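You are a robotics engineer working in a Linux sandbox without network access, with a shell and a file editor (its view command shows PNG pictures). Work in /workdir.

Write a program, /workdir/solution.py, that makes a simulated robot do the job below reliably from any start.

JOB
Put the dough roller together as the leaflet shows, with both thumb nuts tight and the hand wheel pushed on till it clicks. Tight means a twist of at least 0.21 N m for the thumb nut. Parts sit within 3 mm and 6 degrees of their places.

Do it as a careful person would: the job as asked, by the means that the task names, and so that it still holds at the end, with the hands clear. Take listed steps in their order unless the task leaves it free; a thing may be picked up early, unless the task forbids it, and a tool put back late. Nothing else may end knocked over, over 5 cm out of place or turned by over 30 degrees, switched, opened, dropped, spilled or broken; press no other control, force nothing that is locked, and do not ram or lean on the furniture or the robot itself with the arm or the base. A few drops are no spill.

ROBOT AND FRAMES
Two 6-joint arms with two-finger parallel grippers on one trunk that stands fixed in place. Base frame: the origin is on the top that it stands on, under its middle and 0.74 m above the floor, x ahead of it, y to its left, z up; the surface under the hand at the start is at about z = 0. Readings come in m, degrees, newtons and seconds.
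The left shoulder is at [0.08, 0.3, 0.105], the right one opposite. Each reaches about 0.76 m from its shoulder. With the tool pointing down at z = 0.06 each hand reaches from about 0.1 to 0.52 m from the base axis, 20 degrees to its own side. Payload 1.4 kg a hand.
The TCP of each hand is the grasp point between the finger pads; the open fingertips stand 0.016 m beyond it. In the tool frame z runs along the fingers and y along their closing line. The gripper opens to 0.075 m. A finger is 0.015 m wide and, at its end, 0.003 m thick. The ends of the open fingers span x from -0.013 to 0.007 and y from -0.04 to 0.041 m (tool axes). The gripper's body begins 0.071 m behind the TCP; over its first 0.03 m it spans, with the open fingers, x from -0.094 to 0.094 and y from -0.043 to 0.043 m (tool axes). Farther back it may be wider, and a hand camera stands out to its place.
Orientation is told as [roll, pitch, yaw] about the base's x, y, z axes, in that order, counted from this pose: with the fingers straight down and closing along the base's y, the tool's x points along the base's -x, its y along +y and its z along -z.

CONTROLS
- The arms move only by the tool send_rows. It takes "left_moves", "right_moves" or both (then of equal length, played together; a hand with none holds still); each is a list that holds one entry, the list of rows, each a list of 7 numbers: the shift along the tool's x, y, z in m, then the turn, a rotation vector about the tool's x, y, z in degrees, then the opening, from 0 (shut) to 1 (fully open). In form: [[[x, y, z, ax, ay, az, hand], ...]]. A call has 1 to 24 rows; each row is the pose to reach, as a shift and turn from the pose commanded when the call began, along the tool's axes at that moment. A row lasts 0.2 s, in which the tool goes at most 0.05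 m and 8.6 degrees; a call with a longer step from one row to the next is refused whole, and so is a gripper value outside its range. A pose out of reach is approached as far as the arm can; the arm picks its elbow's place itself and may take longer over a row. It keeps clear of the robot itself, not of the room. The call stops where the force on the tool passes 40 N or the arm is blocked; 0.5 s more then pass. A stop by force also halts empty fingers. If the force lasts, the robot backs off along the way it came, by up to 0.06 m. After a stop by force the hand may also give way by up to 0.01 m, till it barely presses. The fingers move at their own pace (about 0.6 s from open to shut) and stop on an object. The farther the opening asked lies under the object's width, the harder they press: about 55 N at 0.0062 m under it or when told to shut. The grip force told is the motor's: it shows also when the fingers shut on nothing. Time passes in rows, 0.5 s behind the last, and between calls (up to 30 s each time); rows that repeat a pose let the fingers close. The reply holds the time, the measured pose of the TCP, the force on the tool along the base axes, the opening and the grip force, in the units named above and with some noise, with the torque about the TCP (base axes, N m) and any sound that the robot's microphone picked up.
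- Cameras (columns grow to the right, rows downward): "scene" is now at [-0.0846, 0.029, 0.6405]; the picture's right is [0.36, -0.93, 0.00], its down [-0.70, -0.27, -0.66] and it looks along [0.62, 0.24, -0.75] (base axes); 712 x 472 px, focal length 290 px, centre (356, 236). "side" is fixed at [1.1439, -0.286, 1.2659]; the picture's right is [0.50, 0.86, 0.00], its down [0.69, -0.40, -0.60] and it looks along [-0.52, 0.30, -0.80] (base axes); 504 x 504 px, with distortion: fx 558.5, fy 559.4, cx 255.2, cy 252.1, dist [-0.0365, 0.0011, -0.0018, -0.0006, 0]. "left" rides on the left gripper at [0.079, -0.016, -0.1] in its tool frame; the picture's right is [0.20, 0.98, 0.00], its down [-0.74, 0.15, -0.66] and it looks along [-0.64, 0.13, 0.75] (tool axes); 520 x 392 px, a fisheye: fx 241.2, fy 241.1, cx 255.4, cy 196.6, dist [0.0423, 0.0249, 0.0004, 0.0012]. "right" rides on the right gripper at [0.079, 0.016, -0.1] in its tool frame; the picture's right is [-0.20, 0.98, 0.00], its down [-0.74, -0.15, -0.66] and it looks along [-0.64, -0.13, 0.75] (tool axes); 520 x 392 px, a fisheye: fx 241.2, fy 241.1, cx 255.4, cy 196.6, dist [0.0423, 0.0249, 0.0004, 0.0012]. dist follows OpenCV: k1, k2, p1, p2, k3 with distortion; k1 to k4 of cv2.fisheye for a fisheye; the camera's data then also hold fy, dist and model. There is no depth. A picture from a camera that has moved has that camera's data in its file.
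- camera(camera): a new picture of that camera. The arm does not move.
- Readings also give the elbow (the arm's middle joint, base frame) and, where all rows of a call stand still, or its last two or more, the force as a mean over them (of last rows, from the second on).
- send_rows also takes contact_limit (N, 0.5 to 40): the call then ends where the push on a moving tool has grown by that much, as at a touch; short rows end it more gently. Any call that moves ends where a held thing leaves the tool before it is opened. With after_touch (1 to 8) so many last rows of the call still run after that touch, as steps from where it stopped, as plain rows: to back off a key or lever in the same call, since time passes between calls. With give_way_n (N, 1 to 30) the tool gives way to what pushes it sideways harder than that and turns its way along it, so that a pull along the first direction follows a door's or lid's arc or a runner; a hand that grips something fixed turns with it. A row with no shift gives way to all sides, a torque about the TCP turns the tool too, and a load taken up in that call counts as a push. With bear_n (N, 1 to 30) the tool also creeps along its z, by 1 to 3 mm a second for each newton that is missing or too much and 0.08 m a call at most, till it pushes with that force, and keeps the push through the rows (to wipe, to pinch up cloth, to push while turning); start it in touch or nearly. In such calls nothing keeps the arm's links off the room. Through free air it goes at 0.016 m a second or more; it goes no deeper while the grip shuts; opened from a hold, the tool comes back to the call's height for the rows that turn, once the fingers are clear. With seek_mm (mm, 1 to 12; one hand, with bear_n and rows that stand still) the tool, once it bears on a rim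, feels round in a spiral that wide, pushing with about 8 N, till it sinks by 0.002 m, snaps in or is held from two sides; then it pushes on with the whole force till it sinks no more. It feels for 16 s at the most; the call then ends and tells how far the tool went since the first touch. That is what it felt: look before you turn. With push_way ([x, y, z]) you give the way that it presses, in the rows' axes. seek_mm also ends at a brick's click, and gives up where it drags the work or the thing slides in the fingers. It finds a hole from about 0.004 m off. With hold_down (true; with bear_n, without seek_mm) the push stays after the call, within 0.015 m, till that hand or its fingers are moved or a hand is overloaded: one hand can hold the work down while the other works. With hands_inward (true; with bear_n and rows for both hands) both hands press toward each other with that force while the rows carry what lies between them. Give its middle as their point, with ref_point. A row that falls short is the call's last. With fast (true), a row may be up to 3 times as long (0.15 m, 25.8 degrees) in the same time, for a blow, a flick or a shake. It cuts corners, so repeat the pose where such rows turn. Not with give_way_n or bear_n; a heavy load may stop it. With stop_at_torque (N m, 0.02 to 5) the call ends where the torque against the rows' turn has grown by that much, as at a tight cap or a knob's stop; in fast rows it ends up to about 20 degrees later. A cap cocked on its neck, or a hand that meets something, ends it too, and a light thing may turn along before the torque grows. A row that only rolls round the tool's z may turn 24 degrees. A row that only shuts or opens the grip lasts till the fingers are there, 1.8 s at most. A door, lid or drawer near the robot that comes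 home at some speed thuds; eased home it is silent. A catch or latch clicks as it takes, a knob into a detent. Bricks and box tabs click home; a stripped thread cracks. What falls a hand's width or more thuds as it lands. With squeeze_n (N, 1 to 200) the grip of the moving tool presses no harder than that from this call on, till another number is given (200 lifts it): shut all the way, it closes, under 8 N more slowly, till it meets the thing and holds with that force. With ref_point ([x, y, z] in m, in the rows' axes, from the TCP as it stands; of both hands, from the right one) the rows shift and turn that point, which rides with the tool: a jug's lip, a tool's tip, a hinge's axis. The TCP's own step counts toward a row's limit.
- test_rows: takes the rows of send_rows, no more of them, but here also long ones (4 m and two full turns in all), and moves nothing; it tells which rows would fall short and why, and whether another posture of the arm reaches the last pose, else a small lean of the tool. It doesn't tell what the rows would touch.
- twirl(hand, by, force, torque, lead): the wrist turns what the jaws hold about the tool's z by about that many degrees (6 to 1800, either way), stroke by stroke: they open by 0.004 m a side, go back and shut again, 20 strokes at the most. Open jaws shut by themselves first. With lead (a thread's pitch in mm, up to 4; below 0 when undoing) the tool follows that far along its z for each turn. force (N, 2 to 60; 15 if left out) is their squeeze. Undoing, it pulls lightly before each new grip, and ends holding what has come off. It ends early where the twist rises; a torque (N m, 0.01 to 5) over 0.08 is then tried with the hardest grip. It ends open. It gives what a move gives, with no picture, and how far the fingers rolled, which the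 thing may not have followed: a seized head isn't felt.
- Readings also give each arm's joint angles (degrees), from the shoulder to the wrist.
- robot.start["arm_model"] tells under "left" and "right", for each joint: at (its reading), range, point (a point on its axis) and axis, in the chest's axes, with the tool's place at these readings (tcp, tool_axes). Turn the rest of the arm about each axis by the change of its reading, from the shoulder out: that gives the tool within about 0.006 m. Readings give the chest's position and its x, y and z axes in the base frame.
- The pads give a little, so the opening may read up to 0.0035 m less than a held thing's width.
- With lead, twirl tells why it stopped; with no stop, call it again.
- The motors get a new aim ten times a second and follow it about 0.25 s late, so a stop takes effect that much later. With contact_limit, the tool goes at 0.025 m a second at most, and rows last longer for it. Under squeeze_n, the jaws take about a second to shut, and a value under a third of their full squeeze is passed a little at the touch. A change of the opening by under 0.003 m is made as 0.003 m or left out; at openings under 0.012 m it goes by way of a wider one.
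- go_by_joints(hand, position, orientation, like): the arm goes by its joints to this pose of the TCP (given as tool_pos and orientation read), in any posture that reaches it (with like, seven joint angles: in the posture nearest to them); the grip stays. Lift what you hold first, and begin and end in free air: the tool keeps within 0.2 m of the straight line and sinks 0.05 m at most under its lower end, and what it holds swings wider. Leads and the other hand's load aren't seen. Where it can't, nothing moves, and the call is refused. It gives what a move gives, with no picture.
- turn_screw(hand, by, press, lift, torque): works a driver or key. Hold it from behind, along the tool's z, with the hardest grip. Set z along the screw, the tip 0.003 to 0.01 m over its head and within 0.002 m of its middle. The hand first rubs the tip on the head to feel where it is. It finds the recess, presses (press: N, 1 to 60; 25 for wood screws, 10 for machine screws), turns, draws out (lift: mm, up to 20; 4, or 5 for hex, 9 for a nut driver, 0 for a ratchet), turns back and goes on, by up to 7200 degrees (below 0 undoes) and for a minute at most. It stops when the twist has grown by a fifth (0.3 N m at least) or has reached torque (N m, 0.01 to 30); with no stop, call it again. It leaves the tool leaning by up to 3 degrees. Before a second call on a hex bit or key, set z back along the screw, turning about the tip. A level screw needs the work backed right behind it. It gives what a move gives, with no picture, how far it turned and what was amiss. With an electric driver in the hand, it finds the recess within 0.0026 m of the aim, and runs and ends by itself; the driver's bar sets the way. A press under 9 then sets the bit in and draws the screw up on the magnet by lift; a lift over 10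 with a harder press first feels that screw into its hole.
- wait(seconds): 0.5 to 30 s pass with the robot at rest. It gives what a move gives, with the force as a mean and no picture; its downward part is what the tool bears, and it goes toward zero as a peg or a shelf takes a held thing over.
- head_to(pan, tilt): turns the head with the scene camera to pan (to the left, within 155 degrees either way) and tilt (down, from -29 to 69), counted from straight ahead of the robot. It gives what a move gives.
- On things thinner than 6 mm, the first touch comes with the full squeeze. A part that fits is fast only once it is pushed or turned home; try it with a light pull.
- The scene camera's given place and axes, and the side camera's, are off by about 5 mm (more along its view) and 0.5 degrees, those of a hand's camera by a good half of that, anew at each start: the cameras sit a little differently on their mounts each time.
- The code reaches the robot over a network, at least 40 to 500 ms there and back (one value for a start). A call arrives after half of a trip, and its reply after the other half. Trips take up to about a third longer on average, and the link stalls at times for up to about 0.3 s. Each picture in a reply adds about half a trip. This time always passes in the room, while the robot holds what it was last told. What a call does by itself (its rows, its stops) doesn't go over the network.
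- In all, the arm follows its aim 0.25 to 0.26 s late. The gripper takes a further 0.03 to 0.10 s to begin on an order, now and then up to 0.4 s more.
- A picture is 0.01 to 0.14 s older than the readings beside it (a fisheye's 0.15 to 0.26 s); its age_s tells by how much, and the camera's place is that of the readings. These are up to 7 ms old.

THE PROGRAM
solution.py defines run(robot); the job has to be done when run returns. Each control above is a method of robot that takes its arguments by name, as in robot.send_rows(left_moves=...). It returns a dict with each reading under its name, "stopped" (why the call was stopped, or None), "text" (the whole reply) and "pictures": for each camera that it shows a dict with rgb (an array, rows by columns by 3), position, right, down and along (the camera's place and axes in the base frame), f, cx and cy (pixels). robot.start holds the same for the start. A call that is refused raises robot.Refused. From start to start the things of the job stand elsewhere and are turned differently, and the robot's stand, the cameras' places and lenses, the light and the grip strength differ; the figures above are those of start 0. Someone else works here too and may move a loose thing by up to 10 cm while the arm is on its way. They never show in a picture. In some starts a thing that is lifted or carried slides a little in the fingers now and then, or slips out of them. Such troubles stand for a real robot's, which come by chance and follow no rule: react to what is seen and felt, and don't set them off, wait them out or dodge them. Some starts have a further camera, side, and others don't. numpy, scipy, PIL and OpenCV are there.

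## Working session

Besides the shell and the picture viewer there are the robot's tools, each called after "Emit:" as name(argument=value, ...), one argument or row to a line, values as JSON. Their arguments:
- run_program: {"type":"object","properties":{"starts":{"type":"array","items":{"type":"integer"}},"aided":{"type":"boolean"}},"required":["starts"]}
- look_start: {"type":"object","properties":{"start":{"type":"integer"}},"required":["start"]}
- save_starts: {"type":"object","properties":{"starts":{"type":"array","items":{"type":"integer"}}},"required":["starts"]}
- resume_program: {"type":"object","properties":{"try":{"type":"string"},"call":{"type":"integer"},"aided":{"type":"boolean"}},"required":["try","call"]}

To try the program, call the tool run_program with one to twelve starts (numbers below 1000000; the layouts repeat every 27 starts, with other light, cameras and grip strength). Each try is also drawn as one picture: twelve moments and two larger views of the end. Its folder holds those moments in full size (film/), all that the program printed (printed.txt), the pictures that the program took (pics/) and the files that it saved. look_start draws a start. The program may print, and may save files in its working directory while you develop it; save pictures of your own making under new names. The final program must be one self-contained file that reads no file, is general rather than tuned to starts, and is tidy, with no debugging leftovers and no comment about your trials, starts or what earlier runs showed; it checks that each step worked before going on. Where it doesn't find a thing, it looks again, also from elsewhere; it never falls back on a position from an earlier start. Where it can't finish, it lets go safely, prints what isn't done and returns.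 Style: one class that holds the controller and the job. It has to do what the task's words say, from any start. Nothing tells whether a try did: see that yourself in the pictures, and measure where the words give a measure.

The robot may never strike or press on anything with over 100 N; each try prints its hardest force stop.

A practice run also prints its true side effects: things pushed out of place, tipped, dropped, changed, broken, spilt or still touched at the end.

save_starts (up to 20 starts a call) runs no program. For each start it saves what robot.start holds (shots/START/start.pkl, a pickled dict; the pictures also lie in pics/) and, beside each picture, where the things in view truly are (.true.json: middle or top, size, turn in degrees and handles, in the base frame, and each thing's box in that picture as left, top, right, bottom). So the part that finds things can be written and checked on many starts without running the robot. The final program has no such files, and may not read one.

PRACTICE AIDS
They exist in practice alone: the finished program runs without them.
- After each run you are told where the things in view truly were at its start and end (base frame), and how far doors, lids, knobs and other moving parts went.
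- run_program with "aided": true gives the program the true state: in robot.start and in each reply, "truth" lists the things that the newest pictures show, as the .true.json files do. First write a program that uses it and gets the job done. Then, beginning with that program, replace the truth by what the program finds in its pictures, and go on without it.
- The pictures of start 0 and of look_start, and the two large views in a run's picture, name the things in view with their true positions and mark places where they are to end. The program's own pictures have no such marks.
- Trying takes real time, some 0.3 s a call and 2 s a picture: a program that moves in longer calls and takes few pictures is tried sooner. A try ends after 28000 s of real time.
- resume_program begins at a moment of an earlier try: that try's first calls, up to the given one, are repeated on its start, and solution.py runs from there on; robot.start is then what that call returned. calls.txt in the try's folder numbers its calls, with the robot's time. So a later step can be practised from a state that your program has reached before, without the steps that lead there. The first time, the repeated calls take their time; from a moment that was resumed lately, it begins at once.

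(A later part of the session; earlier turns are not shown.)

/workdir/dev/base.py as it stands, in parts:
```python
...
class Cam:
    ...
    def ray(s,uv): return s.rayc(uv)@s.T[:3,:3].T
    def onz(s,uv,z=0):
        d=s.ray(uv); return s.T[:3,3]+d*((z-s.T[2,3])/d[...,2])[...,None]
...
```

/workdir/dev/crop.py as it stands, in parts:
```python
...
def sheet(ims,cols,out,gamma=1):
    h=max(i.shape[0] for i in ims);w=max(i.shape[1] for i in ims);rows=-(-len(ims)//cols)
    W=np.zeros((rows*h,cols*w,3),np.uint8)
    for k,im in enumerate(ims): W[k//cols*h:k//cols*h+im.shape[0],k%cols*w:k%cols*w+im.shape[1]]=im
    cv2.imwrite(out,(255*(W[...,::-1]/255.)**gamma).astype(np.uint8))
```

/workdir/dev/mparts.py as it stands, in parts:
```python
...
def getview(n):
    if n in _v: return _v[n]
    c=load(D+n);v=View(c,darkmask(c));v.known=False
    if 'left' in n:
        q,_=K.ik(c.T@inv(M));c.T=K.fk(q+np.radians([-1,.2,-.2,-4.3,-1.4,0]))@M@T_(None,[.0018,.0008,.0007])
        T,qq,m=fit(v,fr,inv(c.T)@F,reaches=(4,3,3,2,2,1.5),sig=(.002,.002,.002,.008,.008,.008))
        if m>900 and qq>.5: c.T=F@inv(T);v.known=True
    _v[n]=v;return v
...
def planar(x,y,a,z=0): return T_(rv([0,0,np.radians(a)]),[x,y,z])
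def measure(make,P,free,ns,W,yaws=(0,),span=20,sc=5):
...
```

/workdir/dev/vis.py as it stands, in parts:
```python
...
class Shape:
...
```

```bash
cd /workdir; cat dev/mframe.py dev/mscene.py dev/mparts.py dev/top.py dev/crop.py dev/mont.py dev/e3.py; ls start0 start0/pics pics | head -50
```

```text
from vis import *
FP=dict(a=16.5,b=39.8,yi=109.3,yo=123.5,H=135.9,hs=47.5,L=104.9,W=140,t=4,px0=50,px1=88.7,py0=73.5,py1=88.5,ph=75.9,cx0=36,cx1=40,ch=34.2,cb=4,sx=28.2,sy=116.1,sh=160.8,nh=146.3,qx=69.4,qy=80.8,qh=86.6,sr=4,nr=3.5,qr=3.5,f=1.0,pf=.6)
def make_frame(P,like=None):
    g=type('o',(),P);S=[box(-g.L,g.L,-g.W,g.W,0,g.t)]
    for s in (-1,1):
        S+=[box(-g.b,g.b,s*g.yi,s*g.yo,g.t,g.hs,g.f),box(s*g.cx0,s*g.cx1,-g.yi,g.yi,g.cb,g.ch,.5),rod(2,g.sx,s*g.sy,g.sr,g.H,g.sh),rod(2,-g.sx,s*g.sy,g.nr,g.H,g.nh)]
        for r in (-1,1):
            S+=[box(r*g.a,r*g.b,s*g.yi,s*g.yo,g.hs,g.H,g.f),box(r*g.px0,r*g.px1,s*g.py0,s*g.py1,g.t,g.ph,g.pf),rod(2,r*g.qx,s*g.qy,g.qr,g.ph,g.qh)]
    return Shape(S,.002,like)
def darkmask(c):
    d=(cv2.GaussianBlur(c.rgb,(0,0),1).astype(int)); m=((d.max(-1)<62)&(d[...,0]-d[...,1]<16)).astype(np.uint8)
    m[330:,130:370]=1
    n,l=cv2.connectedComponents(cv2.morphologyEx(m,cv2.MORPH_OPEN,np.ones((3,3)))); return cv2.dilate((l==l[380,260]).astype(np.uint8),np.ones((7,7)))
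if __name__=='__main__':
    from crop import sheet
    import time
    D='runs/010_start0/pics/';F=T_(rv([0,0,.06]),[.40,.265,0]);sh=make_frame(FP);obs=[];names=[]
    print(len(sh.P))
    for n in '008 012 016 019 023 026 030 034 046 050 094 097 105 108 112 129 133'.split():
        c=load(D+n+'_left');v=View(c,darkmask(c));t=time.time()
        T=inv(c.T@step6(np.array([.005,0,0,-.068,0,0])))@F
        rs=[fit(v,sh,T1) for T1 in coarse(v,sh,T)];T,q,m=max(rs,key=lambda r:r[1])
        E=inv(c.T)@F@inv(T);print(n,[round(r[1],2) for r in rs],m,(E[:3,3]*1e3).round(1),np.degrees(logR(E[:3,:3])).round(1),round(time.time()-t,2))
        if q>.4: obs.append([v,T,()]);names.append(n)
    P=bundle(make_frame,FP,[k for k in FP if k not in ('W','t')],obs)
    pickle.dump((P,names,[o[1] for o in obs]),open('tmp/frame.pkl','wb'))
    sh=make_frame(P);sheet([draw(o[0],[(sh,o[1])],3,10)[:700,:1050] for o in (obs[4],obs[5],obs[8],obs[9])],2,'tmp/a.png')
from mframe import *
import glob
P,_,_=pickle.load(open('tmp/frame.pkl','rb'));sh=make_frame(P)
def planar(x,y,a,z=0): return T_(rv([0,0,a]),[x,y,z])
def find_frame(c,v):
    f=v.feat;red=cv2.GaussianBlur(np.clip((f[...,1]-.75)/.3,0,1),(0,0),1.5);white=cv2.GaussianBlur(np.clip((.3-f[...,1])/.15,0,1),(0,0),1.5)
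    A=np.array([(a*.028,b*.116,z) for a in(-1,1) for b in (-1,1) for z in (.05,.07,.09,.11,.13)]+[(a*.037,y,.028) for a in(-1,1) for y in np.linspace(-.06,.06,6)])
    B=np.array([(-.095,y,0) for y in np.linspace(-.13,.13,8)]+[(-.07,y,0) for y in (-.12,-.03,0,.03)])
    G=np.stack(np.meshgrid(np.arange(.15,.65,.008),np.arange(-.15,.5,.008),np.radians(np.arange(-60,61,4)),indexing='ij'),-1).reshape(-1,3)
    def sc(G):
        out=0
        for Q,m in ((A,red),(B,white*.5)):
            co,si=np.cos(G[:,2:]),np.sin(G[:,2:])
            X=np.stack([G[:,:1]+co*Q[:,0]-si*Q[:,1],G[:,1:2]+si*Q[:,0]+co*Q[:,1],0*co+Q[:,2]],-1)
            out=out+v.at(m,c.proj(X)).mean(1)
        return out
    s=np.concatenate([sc(G[i:i+20000]) for i in range(0,len(G),20000)])
    return planar(*G[s.argmax()]),s.max()
out={};zs=[]
for st in range(27):
    f=sorted(glob.glob(glob.glob(f'runs/00[789]_start{st}/pics')[0]+'/*scene.png'))
    c=load(f[1][:-4]);v=View(c);F,s=find_frame(c,v)
    T,q,m=max([fit(v,sh,T1,reaches=(3,3,2,2,1.5,1.5,1,1),sig=(.01,.01,.01,.02,.02,.1)) for T1 in coarse(v,sh,inv(c.T)@F,span=6)],key=lambda r:r[1])
    F=c.T@T;out[st]=F;zs.append(F[2,3])
    st_=ap(F,np.array([[.028,.116,0],[.028,-.116,0],[.068,0,0]]))
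    print(st,round(s,2),round(q,2),F[:3,3].round(4),np.degrees(logR(F[:3,:3])).round(1),'r studs/plate',np.linalg.norm(st_[:,:2]-[.06,.3],axis=1).round(3),'rR',np.linalg.norm(st_[1,:2]-[.06,-.3]).round(3))
print(np.mean(zs),np.std(zs));pickle.dump(out,open('tmp/frames.pkl','wb'))
from mframe import *
from crop import sheet
import sys
D='runs/010_start0/pics/'
d=pickle.load(open('shots/0/start.pkl','rb'));K=Kin(d['arm_model']['left'],np.array(d['chest position']))
M=np.array([[0.20282,-0.73845,-0.64308,0.0789],[0.97922,0.15315,0.13296,-0.01732],[0.0003,-0.65669,0.75416,-0.09954],[0,0,0,1.]])
FPm,names,Ts=pickle.load(open('tmp/frame.pkl','rb'));fr=make_frame(FPm)
F=T_(rv([0,0,np.radians(3.8)]),[.4001,.2646,0])@T_(rv([0,0,.0018]),[.0119,-.0039,0])
_v={}
def getview(n):
    if n in _v: return _v[n]
    c=load(D+n);v=View(c,darkmask(c));v.known=False
    if 'left' in n:
        q,_=K.ik(c.T@inv(M));c.T=K.fk(q+np.radians([-1,.2,-.2,-4.3,-1.4,0]))@M@T_(None,[.0018,.0008,.0007])
        T,qq,m=fit(v,fr,inv(c.T)@F,reaches=(4,3,3,2,2,1.5),sig=(.002,.002,.002,.008,.008,.008))
        if m>900 and qq>.5: c.T=F@inv(T);v.known=True
    _v[n]=v;return v
def block(top,bottom):
    def make(P,like=None):
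        g=type('o',(),P);S=[box(-g.c,g.c,-g.w,g.w,0,g.h,g.f),box(-g.l,g.l,g.w,g.o,0,g.h,g.f),box(-g.l,g.l,-g.w,-g.o,0,g.h,g.f)]
        if top: S.append(rod(1,0,g.h+g.e,g.r,-g.o,g.o,cut=True));S.append(box(-g.gw,g.gw,-g.o,g.o,g.h-1.2,g.h+2)|{'cut':True})
        if bottom: S.append(rod(1,0,-g.e,g.r,-g.o,g.o,cut=True))
        for s in S[3:]:
            if s['axis']<0: s['weight']=0
        S=[s for s in S if s['weight']]
        if top: S+=[box(s*g.gw,s*(g.gw+3),-g.o+.3,g.o-.3,g.h-1,g.h+.01,0) for s in (-1,1)]
        return Shape(S,.001,like)
    return make
def nut(P,like=None):
    g=type('o',(),P);return Shape([rod(2,0,0,g.R,g.h0,g.h1),rod(2,0,0,g.rb,0,g.h0),rod(2,0,0,g.r,0,g.h1,cut=True)],.001,like)
def plate(P,like=None):
    g=type('o',(),P);return Shape([box(-g.a,g.a,-g.b,g.b,0,g.h,.3)]+[rod(2,0,s*g.y,g.r,0,g.h,cut=True) for s in(-1,1)],.0015,like)
def roller(P,like=None):
    g=type('o',(),P);return Shape([rod(1,0,g.z,g.R,-g.L,g.L),rod(1,0,g.z,g.rc,-g.Lc,g.Lc),rod(1,0,g.z,g.r,-g.e,g.g0),rod(1,0,g.z,g.Rg,g.g0,g.g1)],.0015,like)
def bridge(P,like=None):
    g=type('o',(),P);S=[box(-g.w,g.w,-g.y0,g.y0,0,g.h),box(-g.hw,g.hw,-g.hl,g.hl,g.h,g.hh,1)]
    for s in (-1,1): S+=[box(-g.a,g.a,s*g.y0,s*g.y1,0,g.h,0),rod(2,g.x,s*g.y,g.r,0,g.h,cut=True),rod(2,-g.x,s*g.y,g.r2,0,g.h,cut=True)]
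    return Shape(S,.0015,like)
def wheel(P,like=None):
    g=type('o',(),P);return Shape([rod(1,0,g.z,g.R,-g.t,g.t),rod(1,0,g.z,g.rh,-g.ho,g.hi),rod(1,0,g.z,g.r,-g.ho,g.hi,cut=True),rod(1,g.kx,g.z+g.kz,g.rk,-g.kl,-g.t)],.0015,like)
def planar(x,y,a,z=0): return T_(rv([0,0,np.radians(a)]),[x,y,z])
def measure(make,P,free,ns,W,yaws=(0,),span=20,sc=5):
    sh=make(P);obs=[]
    for n in ns:
        v=getview(n);sp=span if 'left' in n else 60
        rs=[fit(v,sh,T1,reaches=(4,3,3,2,2,1.5),sig=(.004,.004,.004,.01,.01,.1) if 'left' in n else (.006,.006,.006,.06,.06,.1)) for a in yaws for T1 in coarse(v,sh,inv(v.cam.T)@W@planar(0,0,a),span=sp,rolls=(0,),keep=2)]
        T,q,m=max(rs,key=lambda r:r[1]);obs.append([v,T,()])
    P=bundle(make,P,free,obs,reaches=(4,3,3,2,2,1.5,1.5,1.5),psig=1.)
    sh=make(P);ims=[]
    for n,(v,T,_) in zip(ns,obs):
        Wn=v.cam.T@T;print(' ',n,v.known,(Wn[:3,3]*1e3).round(1),np.degrees(logR(Wn[:3,:3])).round(1),'dist',round(np.linalg.norm(T[:3,3])*1e3),'z/height',round(Wn[2,3]/v.cam.T[2,3],4))
        im=draw(v,[(sh,T)],sc,8);ims.append(im[:520,:700])
    return P,ims
if __name__=='__main__':
    ims=[]
    B=dict(c=15.3,w=8.8,o=13,l=21,h=46,f=.3,r=6.5,e=1,gw=6.4)
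    fr_=['c','w','o','h','r','gw','e']
    P,i=measure(block(1,1),B,fr_,['097_left','101_left','105_left'],planar(.168,.2,40),(-15,0,15,90));ims+=i
    P,i=measure(block(1,0),{**B,'h':18},fr_,['140_right','143_right','147_right'],planar(.225,-.147,-60),(-15,0,15));ims+=i
    P,i=measure(block(0,1),{**B,'h':18},['c','w','o','h','r','e'],['150_right','154_right','157_right'],planar(.235,-.052,-20),(-15,0,15));ims+=i
    P,i=measure(nut,dict(R=14.5,h0=8,h1=20,rb=8,r=4),['h0','h1','rb','r'],['112_left','115_left','119_left'],planar(.455,.043,0));ims+=i
    sheet(ims,4,'tmp/a.png')
from base import *
def topview(c,z=0.0,res=0.001,x=(0.0,0.75),y=(-0.4,0.85),grid=True):
    X,Y=np.meshgrid(np.arange(x[1],x[0],-res),np.arange(y[1],y[0],-res),indexing='ij')
    uv=c.proj(np.stack([X,Y,0*X+z],-1)).astype(np.float32)
    im=cv2.remap(c.rgb,uv[...,0],uv[...,1],cv2.INTER_CUBIC)
    if grid:
      for gx in np.arange(np.ceil(x[0]*10)/10,x[1],0.1):
        for gy in np.arange(np.ceil(y[0]*10)/10,y[1],0.1):
            p=(int((y[1]-gy)/res),int((x[1]-gx)/res)); cv2.circle(im,p,1,(0,255,0),-1)
            if abs(gx-0.1)<.01: cv2.putText(im,'%.1f'%gy,p,0,0.4,(0,255,0))
            if abs(gy-0.7)<.01: cv2.putText(im,'%.1f'%gx,p,0,0.4,(0,255,0))
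    return im
import sys; sys.path.insert(0,'/workdir/dev')
from base import *
def look(c,P,half=0.035,n=400,dT=None):
    "pinhole crop of camera c centred on world point P, upright"
    d=np.asarray(P)-c.T[:3,3];L=np.linalg.norm(d);d/=L
    r=np.cross(d,[0,0,1]);r/=np.linalg.norm(r);dn=np.cross(d,r)
    g=np.linspace(-half,half,n)
    X=np.asarray(P)+g[None,:,None]*r+g[:,None,None]*dn
    uv=c.proj(X).astype(np.float32)
    return cv2.remap(c.rgb,uv[...,0],uv[...,1],cv2.INTER_LANCZOS4)
def sheet(ims,cols,out,gamma=1):
    h=max(i.shape[0] for i in ims);w=max(i.shape[1] for i in ims);rows=-(-len(ims)//cols)
    W=np.zeros((rows*h,cols*w,3),np.uint8)
    for k,im in enumerate(ims): W[k//cols*h:k//cols*h+im.shape[0],k%cols*w:k%cols*w+im.shape[1]]=im
    cv2.imwrite(out,(255*(W[...,::-1]/255.)**gamma).astype(np.uint8))
import sys,cv2,numpy as np
# usage: mont.py out cols scale rot files...
out,cols,sc,rot=sys.argv[1],int(sys.argv[2]),float(sys.argv[3]),int(sys.argv[4]); ims=[]
for f in sys.argv[5:]:
    im=cv2.imread(f)
    if rot and ('left' in f or 'right' in f): im=im[::-1,::-1]
    im=cv2.resize(im,None,fx=sc,fy=sc,interpolation=cv2.INTER_CUBIC if sc>=1 else cv2.INTER_AREA)
    cv2.putText(im,f.split('/')[-1][:-4],(2,14),0,0.5,(0,255,255),1); ims.append(im)
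h=max(i.shape[0] for i in ims);w=max(i.shape[1] for i in ims);rows=-(-len(ims)//cols)
W=np.zeros((rows*h,cols*w,3),np.uint8)
for k,im in enumerate(ims): W[k//cols*h:k//cols*h+im.shape[0],k%cols*w:k%cols*w+im.shape[1]]=im
cv2.imwrite(out,W)
def run(robot):
    L=Arm(robot,'left');R=Arm(robot,'right')
    L.rise();L.sync();R.rise();R.sync()
    def view(A,P,yaw,tilt,z,back,g=1):
        Rm=tool(yaw,tilt); A.g=g
        p=np.array([P[0]+back*np.cos(np.radians(yaw)),P[1]+back*np.sin(np.radians(yaw)),z])
        if A.goto(p,Rm):
            A.snap(); print(A.h,len(seen),P,yaw,tilt); seen.append(1)
    seen=[]
    F=(0.40,0.265)
    for P,yaw,tilt,z,back in (((.33,.265),0,20,.22,0),((.36,.36),20,20,.21,0),((.36,.17),-25,20,.21,0),((.40,.36),0,20,.20,0),((.42,.36),40,25,.20,0),((.40,.26),0,15,.20,0),((.42,.17),0,20,.20,0),((.42,.17),-50,25,.20,0),((.46,.37),-10,30,.21,0),((.46,.17),10,30,.21,0),((.38,.28),-70,30,.21,0),((.36,.26),70,30,.21,0),((.28,.26),0,25,.21,0)):
        view(L,P,yaw,tilt,z,back,0)
    # rollers and bridge
    for P,yaw,tilt,z in (((.30,.52),40,10,.18),((.36,.52),20,20,.13),((.22,.52),30,10,.12),((.16,.54),70,10,.12),((.30,.54),90,20,.13),((.40,.54),70,25,.12),((.30,.76),70,30,.16),((.40,.74),50,30,.10),((.25,.76),80,30,.10),((.30,.80),90,35,.10),((.25,.45),30,10,.19),((.24,.22),-20,0,.17)):
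        view(L,P,yaw,tilt,z,0,0)
    for yaw,tilt,z,back in ((-40,0,.085,.04),(-90,20,.085,.05),(-10,15,.085,.05)):
        view(L,(.155,.20),yaw,tilt,z,back)
    view(L,(.25,.2),-20,10,.19,0)
    for P,yaw,tilt,z in (((.31,.06),-40,0,.12),((.38,.02),-40,25,.10),((.47,.03),-40,30,.06),((.50,.0),-50,35,.14),((.53,-.04),-60,45,.14)):
        view(L,P,yaw,tilt,z,0)
    view(L,(.3,.15),-30,20,.22,0); view(L,(.25,.4),30,20,.24,0)
    view(R,(.25,-.15),30,10,.17,0)
    for P in ((.225,-.147),(.235,-.052)):
        for yaw,tilt,z,back in ((40,0,.065,.03),(90,30,.07,.05),(20,30,.07,.05)):
            view(R,P,yaw,tilt,z,back)
    view(R,(.3,-.1),30,10,.15,0)
    for yaw,tilt,z,back in ((30,25,.14,.03),(80,45,.13,.03),(10,35,.14,.04)):
        view(R,(.51,-.04),yaw,tilt,z,back)
pics:

start0:
pics

start0/pics:
000_left.json
000_left.png
000_right.json
000_right.png
000_scene.json
000_scene.png
000_side.json
000_side.png
```

View /workdir/start0/pics/000_scene.png

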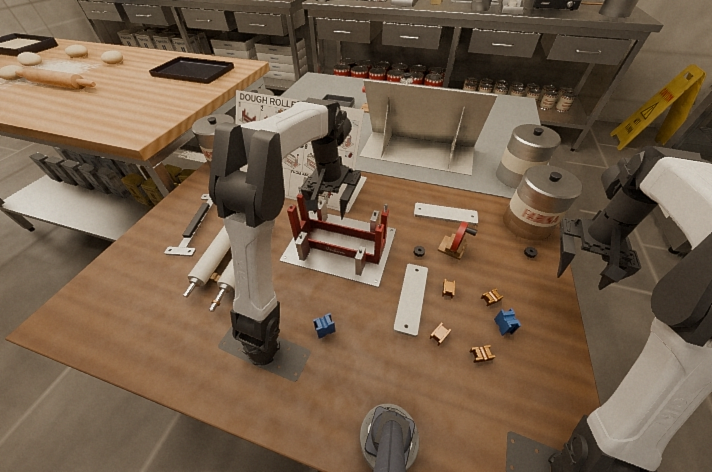

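View /workdir/tmp/a.png

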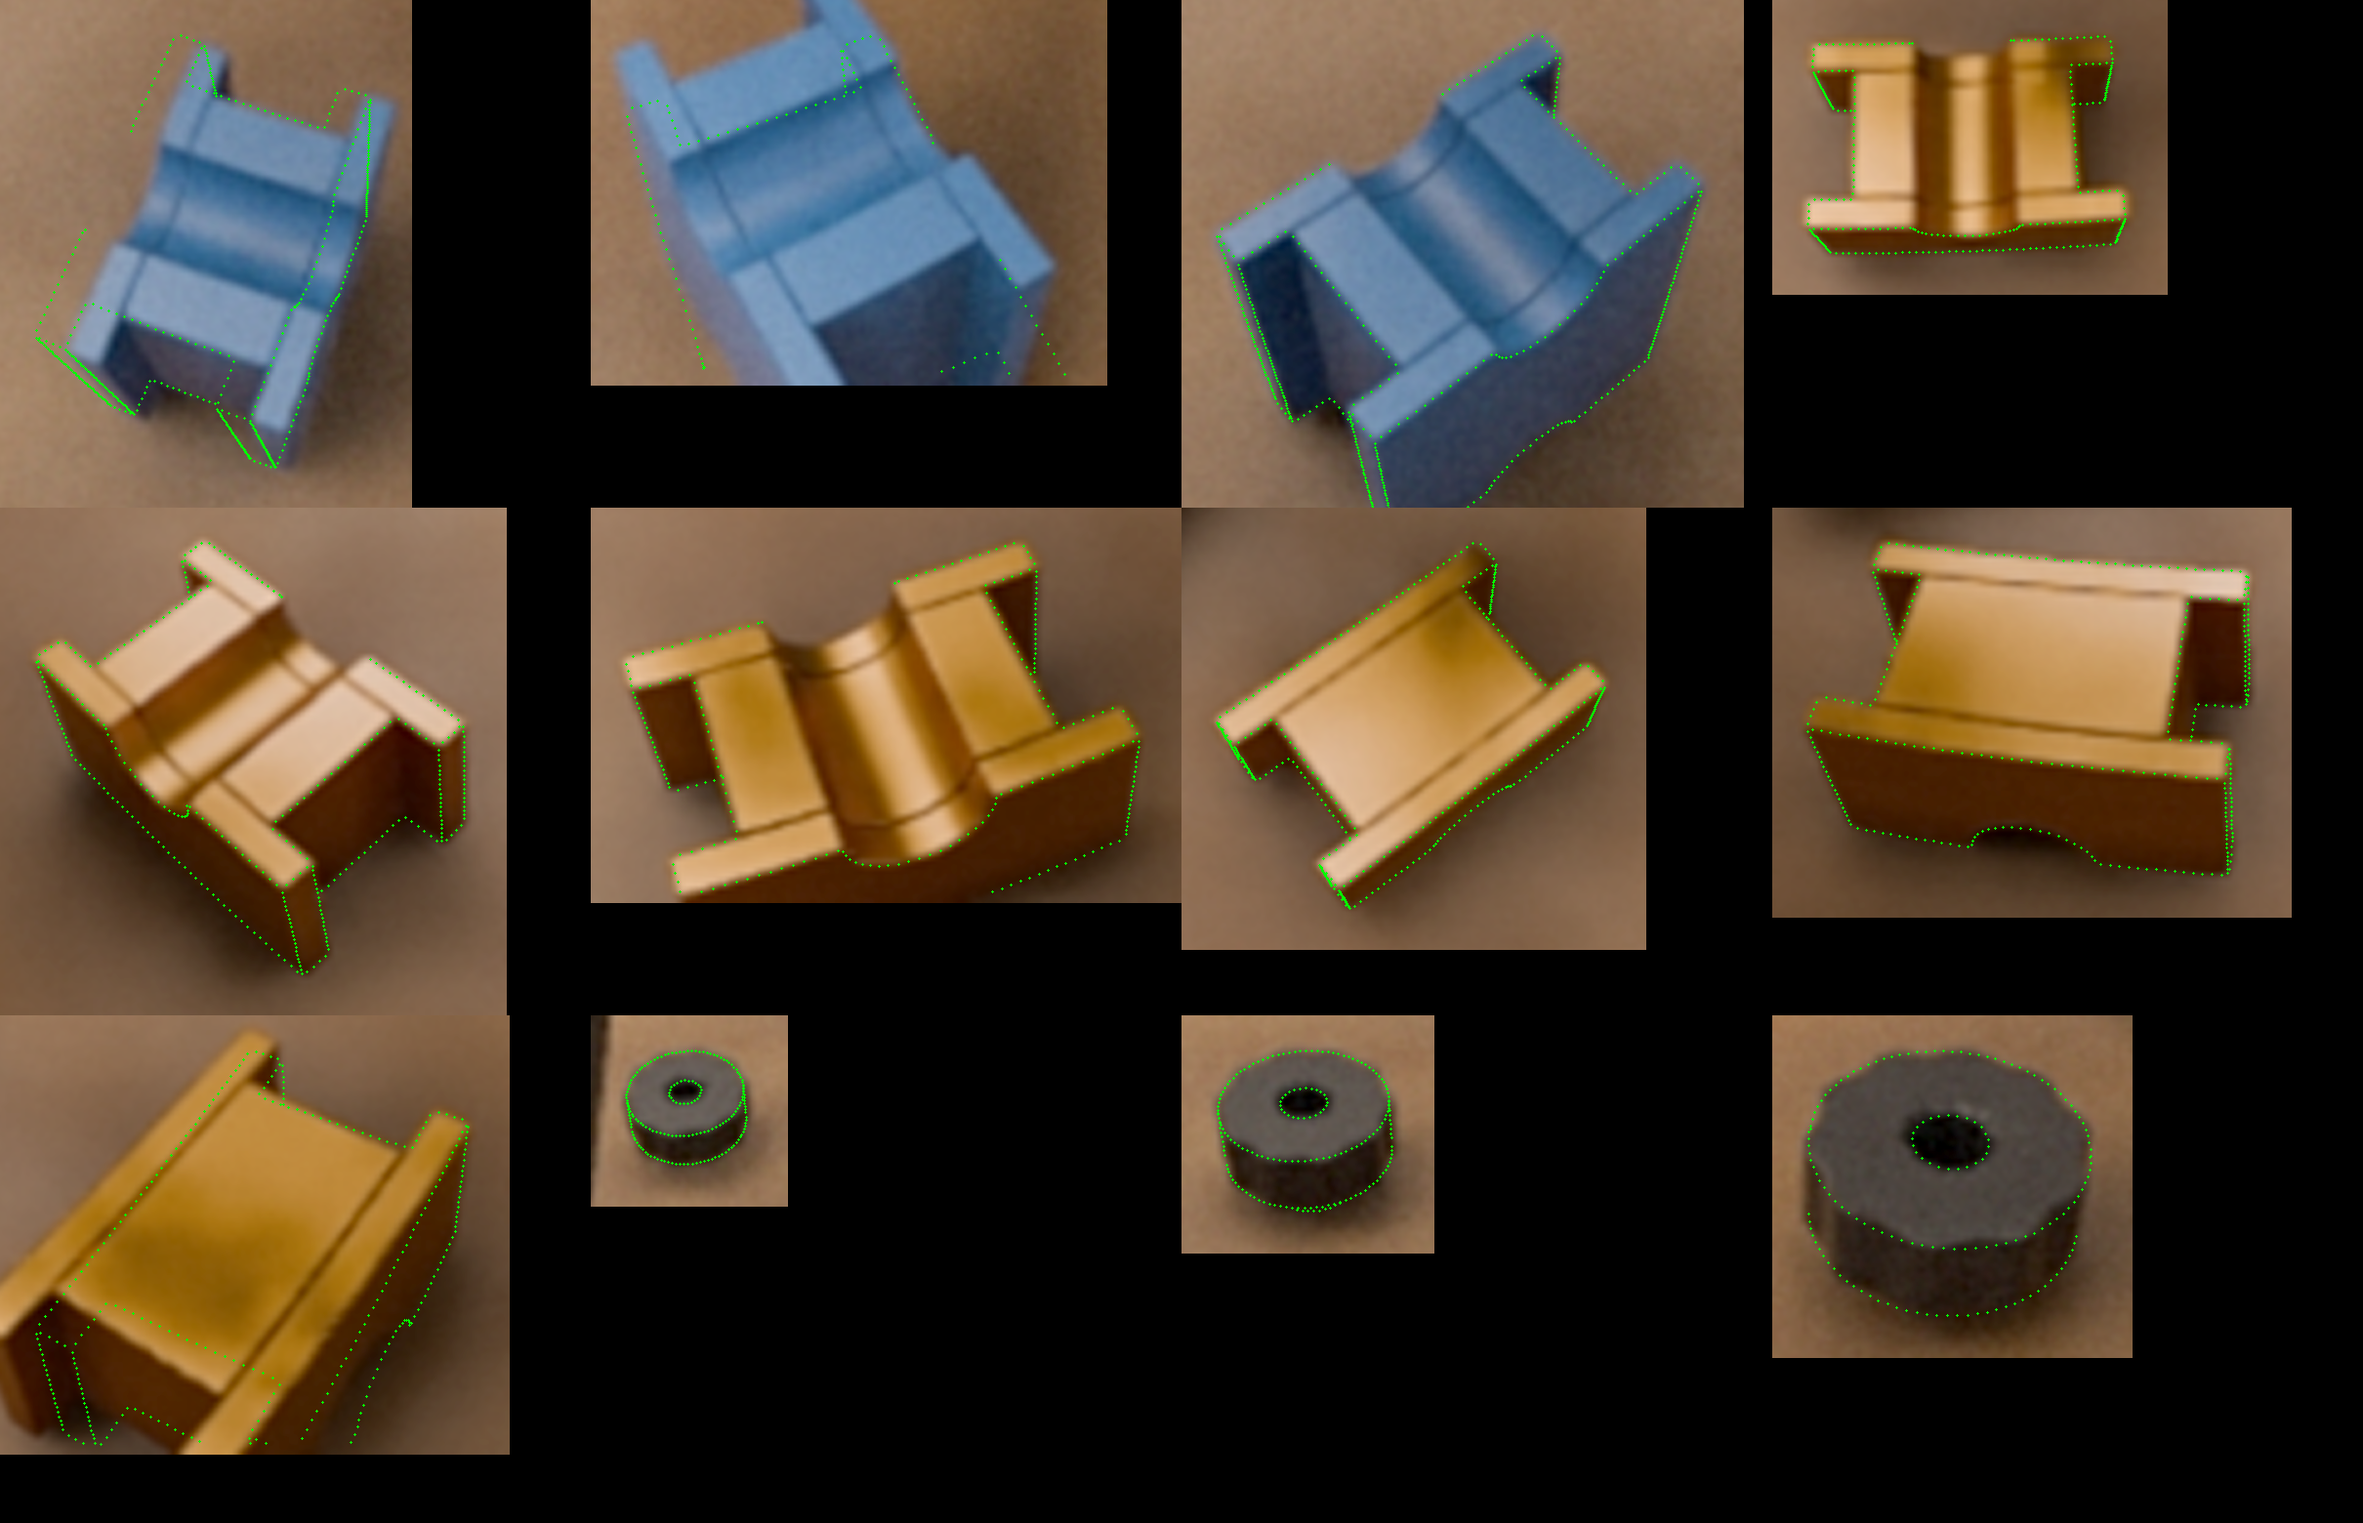

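```bash
cd /workdir; P=runs/010_start0/pics; ls $P | grep png | tr '\n' ' '; python3 dev/mont.py tmp/a.png 3 1.25 1 $P/054_left.png $P/057_left.png $P/061_left.png $P/065_left.png $P/068_left.png $P/072_left.png $P/079_left.png $P/090_left.png $P/122_left.png
```

```text
000_left.png 000_right.png 000_scene.png 000_side.png 008_left.png 012_left.png 016_left.png 019_left.png 023_left.png 026_left.png 030_left.png 034_left.png 038_left.png 041_left.png 046_left.png 050_left.png 054_left.png 057_left.png 061_left.png 064_left.png 068_left.png 072_left.png 076_left.png 079_left.png 083_left.png 086_left.png 090_left.png 094_left.png 097_left.png 101_left.png 105_left.png 108_left.png 112_left.png 115_left.png 119_left.png 122_left.png 126_left.png 129_left.png 133_left.png 136_right.png 140_right.png 143_right.png 147_right.png 150_right.png 154_right.png 157_right.png 161_right.png 164_right.png 168_right.png [ WARN:0@0.036] global loadsave.cpp:275 findDecoder imread_('runs/010_start0/pics/065_left.png'): can't open/read file: check file path/integrity
Traceback (most recent call last):
  File "/workdir/dev/mont.py", line 6, in <module>
    if rot and ('left' in f or 'right' in f): im=im[::-1,::-1]
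                                                 ~~^^^^^^^^^^^
TypeError: 'NoneType' object is not subscriptable
```

```bash
cd /workdir; P=runs/010_start0/pics; python3 dev/mont.py tmp/a.png 3 1.25 1 $P/054_left.png $P/057_left.png $P/061_left.png $P/064_left.png $P/068_left.png $P/072_left.png $P/079_left.png $P/090_left.png $P/122_left.png
```

```text
(no output)
```

View /workdir/tmp/a.png

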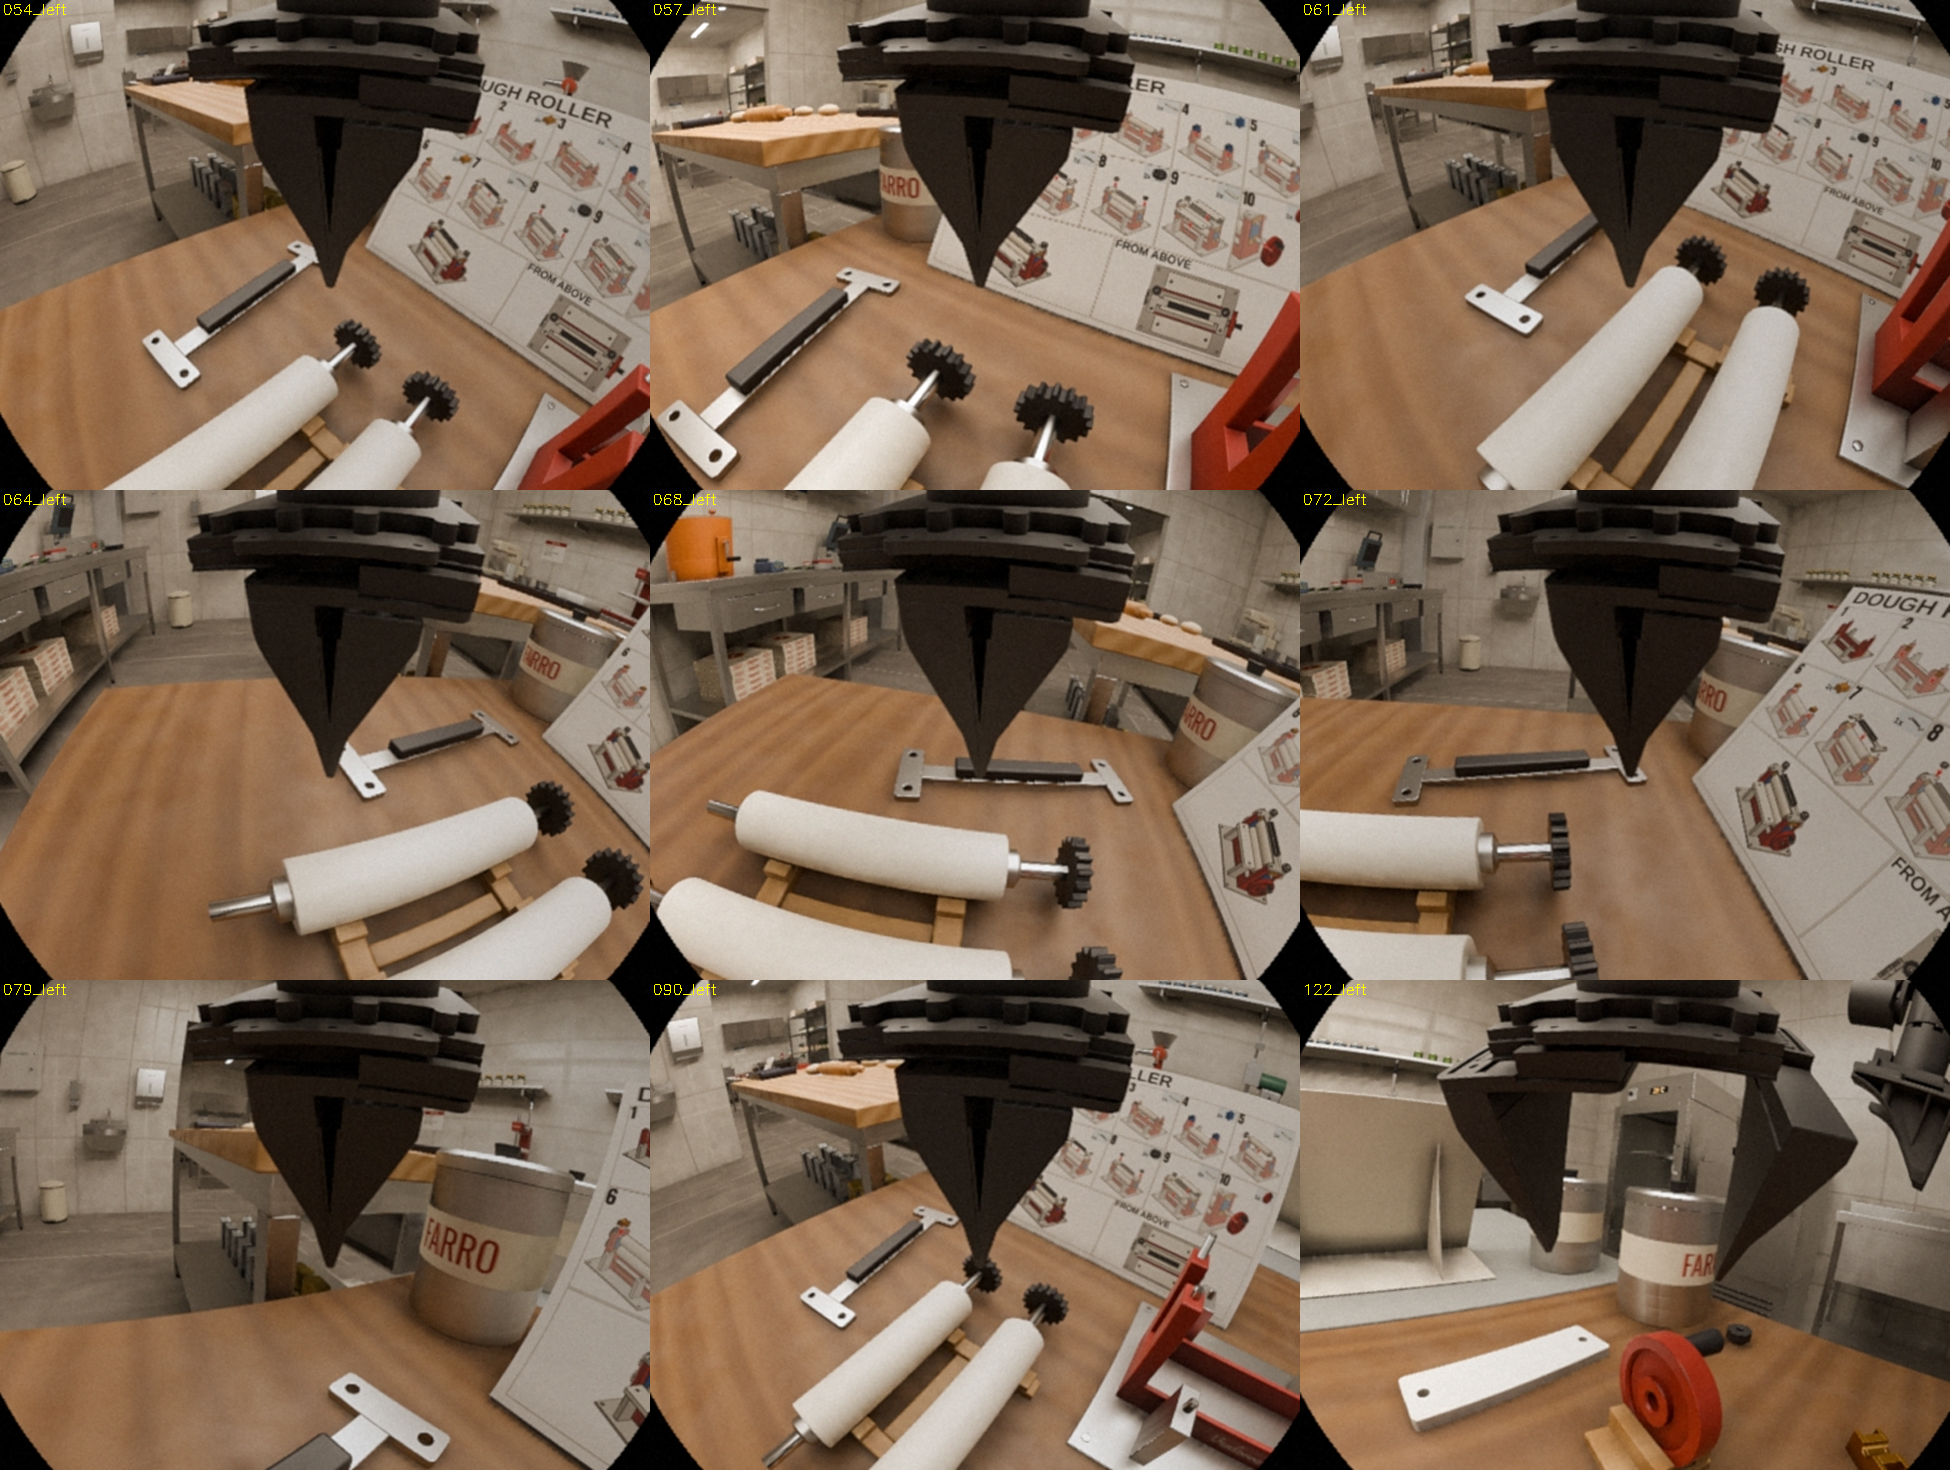

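```bash
cd /workdir; cat > tmp/t7.py <<'E'
import sys; sys.path.insert(0,'dev')
from mparts import *
def px(n,x,y,ox,oy):  # montage px -> ray
    v=getview(n); u=np.array([519-(x-ox)/1.25,391-(y-oy)/1.25]); return v.cam,u
def tri(*obs):
    A=np.zeros((3,3));b=np.zeros(3)
    for c,u in obs:
        d=c.ray(u);Pm=np.eye(3)-np.outer(d,d);A+=Pm;b+=Pm@c.T[:3,3]
    return np.linalg.solve(A,b)
for n in '054 057 061 064 068 072 079 090 112 115 119 122 126'.split(): print(n,getview(n+'_left').known,getview(n+'_left').cam.T[:3,3].round(3))
print('gear1',tri(px('054_left',358,344,0,0),px('057_left',941,370,650,0),px('068_left',1072,872,650,490),px('072_left',1560,851,1300,490)))
print('gear2',tri(px('054_left',430,397,0,0),px('057_left',1054,413,650,0),px('061_left',1782,293,1300,0),px('090_left',1046,1305,650,980)))
print('stub1',tri(px('064_left',210,909,0,490),px('068_left',708,806,650,490),px('090_left',768,1460,650,980)))
print('hole',tri(px('054_left',156,341,0,0),px('057_left',674,416,650,0),px('061_left',1481,298,1300,0),px('068_left',914,757,650,490)))
print('hole',tri(px('054_left',184,373,0,0),px('057_left',715,455,650,0),px('061_left',1523,319,1300,0),px('068_left',912,789,650,490)))
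print('hole',tri(px('057_left',847,276,650,0),px('068_left',1102,765,650,490),px('079_left',353,1388,0,980)))
print('hole',tri(px('057_left',887,286,650,0),px('068_left',1122,794,650,490),px('079_left',426,1438,0,980)))
for p in ((1423,1392),(1583,1339)):
    c,u=px('122_left',*p,1300,980);print('plate',c.onz(u,.01))
c,u=px('122_left',1652,1406,1300,980);print('wheel',c.onz(u,.05))
E
python3 tmp/t7.py;P=runs/010_start0/pics;python3 dev/mont.py tmp/a.png 3 1.25 1 $P/112_left.png $P/115_left.png $P/119_left.png $P/126_left.png $P/164_right.png $P/168_right.png
```

```text
054 False [0.246 0.458 0.256]
057 False [0.271 0.481 0.196]
061 False [0.162 0.476 0.196]
064 False [0.147 0.463 0.198]
068 False [0.318 0.439 0.197]
072 False [0.381 0.434 0.18 ]
079 False [0.337 0.653 0.154]
090 True [0.187 0.405 0.267]
112 True [0.25  0.098 0.215]
115 False [0.295 0.071 0.15 ]
119 False [0.375 0.094 0.107]
122 False [0.423 0.079 0.179]
126 False [0.46  0.061 0.158]
gear1 [0.37940561 0.56801621 0.03251378]
gear2 [0.39095794 0.48894261 0.03128992]
stub1 [0.11039615 0.52634597 0.0375437 ]
hole [ 0.21584519  0.70353538 -0.0022711 ]
hole [ 0.23262185  0.65098581 -0.0028415 ]
hole [ 0.44279532  0.76997198 -0.00144747]
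hole [0.45795966 0.71181753 0.0011197 ]
plate [0.62968413 0.08465321 0.01      ]
plate [ 0.65304948 -0.07437441  0.01      ]
wheel [ 0.51314144 -0.03231563  0.05      ]
```

View /workdir/tmp/a.png

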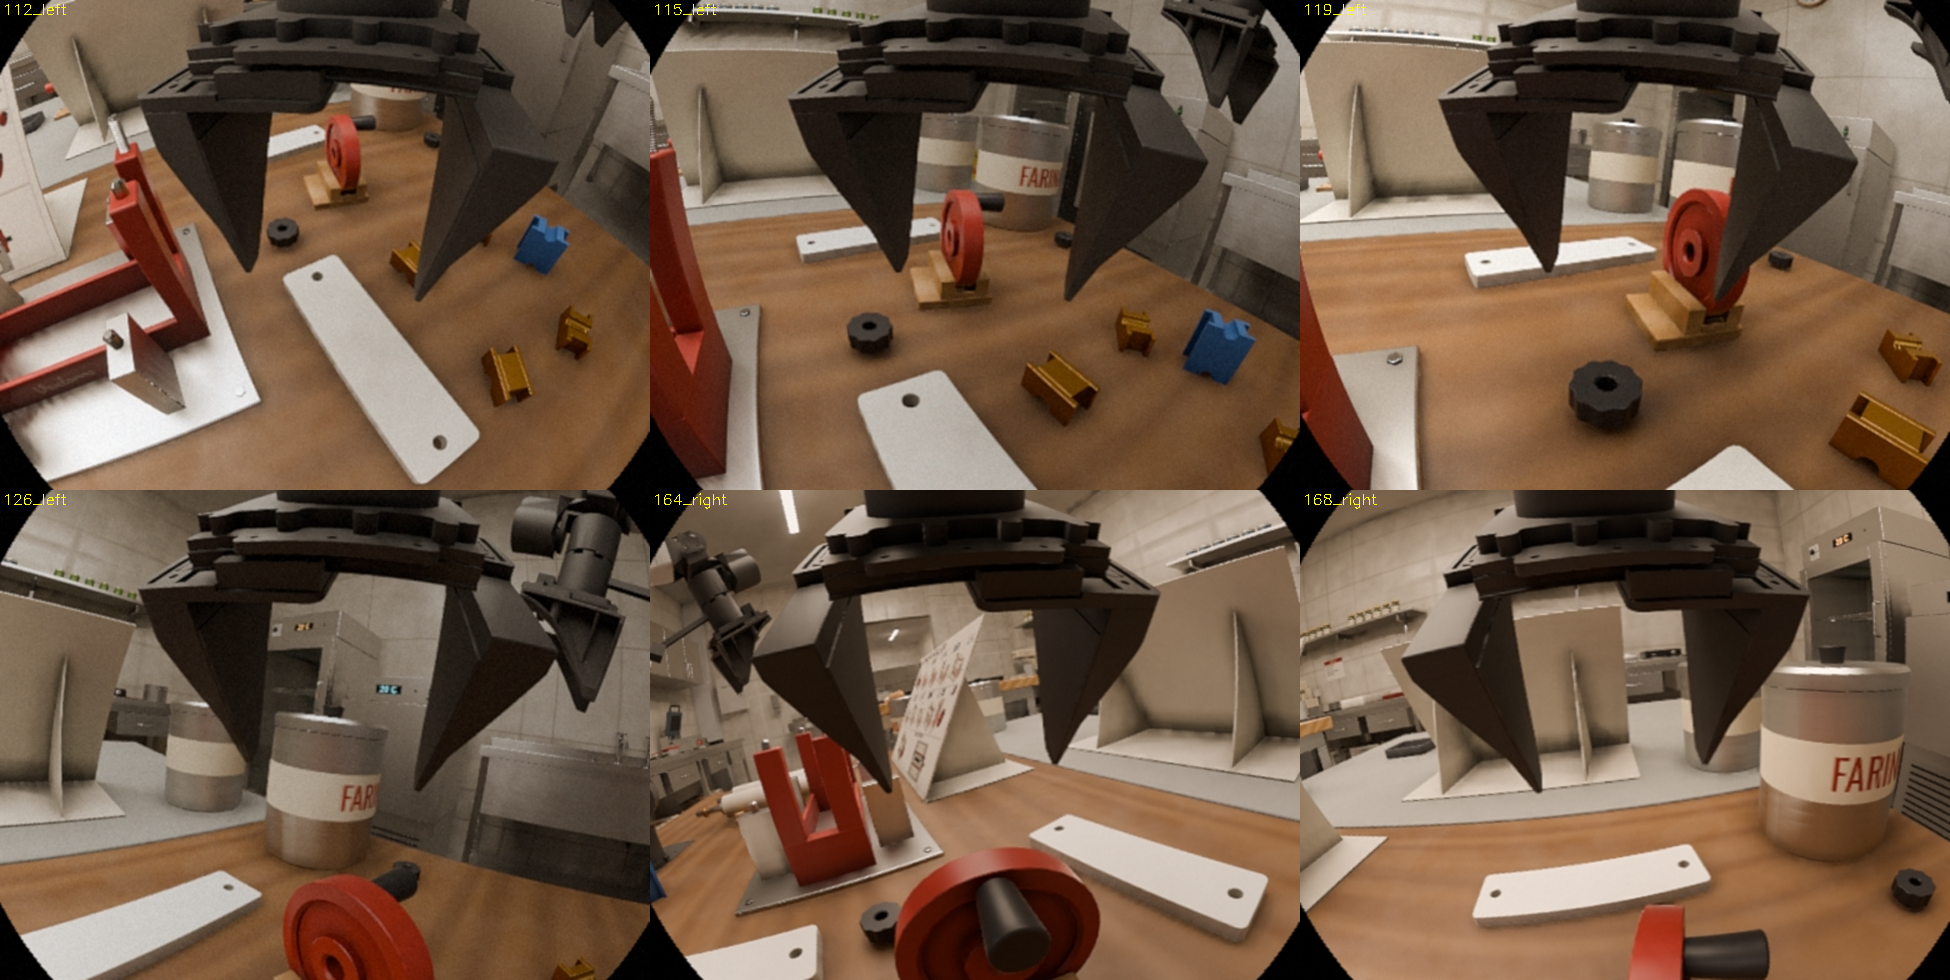

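```bash
cd /workdir; cat > tmp/t8.py <<'E'
import sys; sys.path.insert(0,'dev')
from mparts import *
ims=[]
a=np.degrees(np.arctan2(.568-.5263,.3794-.1104))-90
RP=dict(z=37,R=22,L=96,rc=11,Lc=102,r=5.8,e=134,g0=138,g1=146,Rg=23)
def roller2(P,like=None):
    g=type('o',(),P);return Shape([rod(1,0,g.z,g.R,-g.L,g.L),rod(1,0,g.z,g.rc,-g.Lc,g.Lc),rod(1,0,g.z,g.r,-g.e,g.g0),rod(1,0,g.z,g.Rg,g.g0,g.g1,weight=0)],.0015,like)
P,i=measure(roller2,RP,['L','rc','Lc','r','e'],[n+'_left' for n in '061 064 068 072 090'.split()],planar(.24,.546,a),sc=3);ims+=i
a=np.degrees(np.arctan2(.741-.677,.450-.224))-90
BP=dict(w=11,y0=104,y1=128,h=5,hw=9,hl=65,hh=17,a=39,x=28.3,y=116,r=5,r2=4)
P,i=measure(bridge,BP,[k for k in BP if k not in('y',)],[n+'_left' for n in '054 057 061 064 068 079'.split()],planar(.337,.709,a),sc=4);ims+=i
P,i=measure(plate,dict(a=26,b=96,h=10,y=80.5,r=4),['a','b','h','r'],['122_left','119_left','115_left','164_right','168_right'],planar(.641,.005,8.4),sc=4);ims+=i
sheet(ims,4,'tmp/a.png')
E
python3 tmp/t8.py
```

```text
med res 0.167 L=94.21(0.21) rc=12.64(0.14) Lc=101.62(0.20) r=5.37(0.04) e=131.83(0.32)
  061_left False [233.5 548.5  -1.4] [ -0.9   0.9 -82.5] dist 222 z/height -0.0073
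  064_left False [231.7 543.7   1.4] [ -1.9   1.1 -80.2] dist 229 z/height 0.0072
  068_left False [249.1 545.9  -2.3] [ -2.4  -0.3 -80.6] dist 237 z/height -0.0118
  072_left False [237.5 544.6  -5.5] [ -1.9  -0.2 -79.1] dist 259 z/height -0.0307
  090_left True [241.8 561.3   4.1] [ 15.3  20.8 -79.5] dist 311 z/height 0.0153
med res 0.14 w=11.74(0.06) y0=103.42(0.10) y1=128.51(0.11) h=-0.09(0.06) hw=10.83(0.06) hl=68.49(0.12) hh=13.86(0.07) a=40.64(0.15) x=28.30(0.14) r=4.03(0.09) r2=3.43(0.12)
  054_left False [335.1 704.4   2.7] [  0.4   0.6 -73.7] dist 364 z/height 0.0107
  057_left False [336.2 704.1   4.2] [  0.3  -0.  -74.2] dist 301 z/height 0.0216
  061_left False [333.5 703.7   4.3] [ -0.7   0.6 -73.1] dist 344 z/height 0.022
  064_left False [335.5 705.6   3.2] [  0.1   0.3 -73.4] dist 364 z/height 0.0163
  068_left False [336.  704.1   4.7] [  0.2   0.5 -73.8] dist 328 z/height 0.0238
  079_left False [335.8 705.1   1.3] [  1.5  -0.3 -73.4] dist 161 z/height 0.0084
med res 0.115 a=27.87(0.26) b=96.38(0.20) h=10.28(0.09) r=3.99(0.13)
  122_left False [644.1   4.9  -2. ] [-0.8 -0.7  8. ] dist 295 z/height -0.0112
  119_left False [ 6.421e+02  4.100e+00 -3.000e-01] [-0.5 -1.1  7.9] dist 302 z/height -0.0032
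  115_left False [645.9   5.4  -1.5] [-0.7 -1.8  7.4] dist 388 z/height -0.0098
  164_right False [634.8  21.6   9.5] [ 2.8  4.8 12.7] dist 268 z/height 0.0621
  168_right False [639.4  31.1  -3.1] [ 1.1  4.9 11.4] dist 292 z/height -0.0168
```

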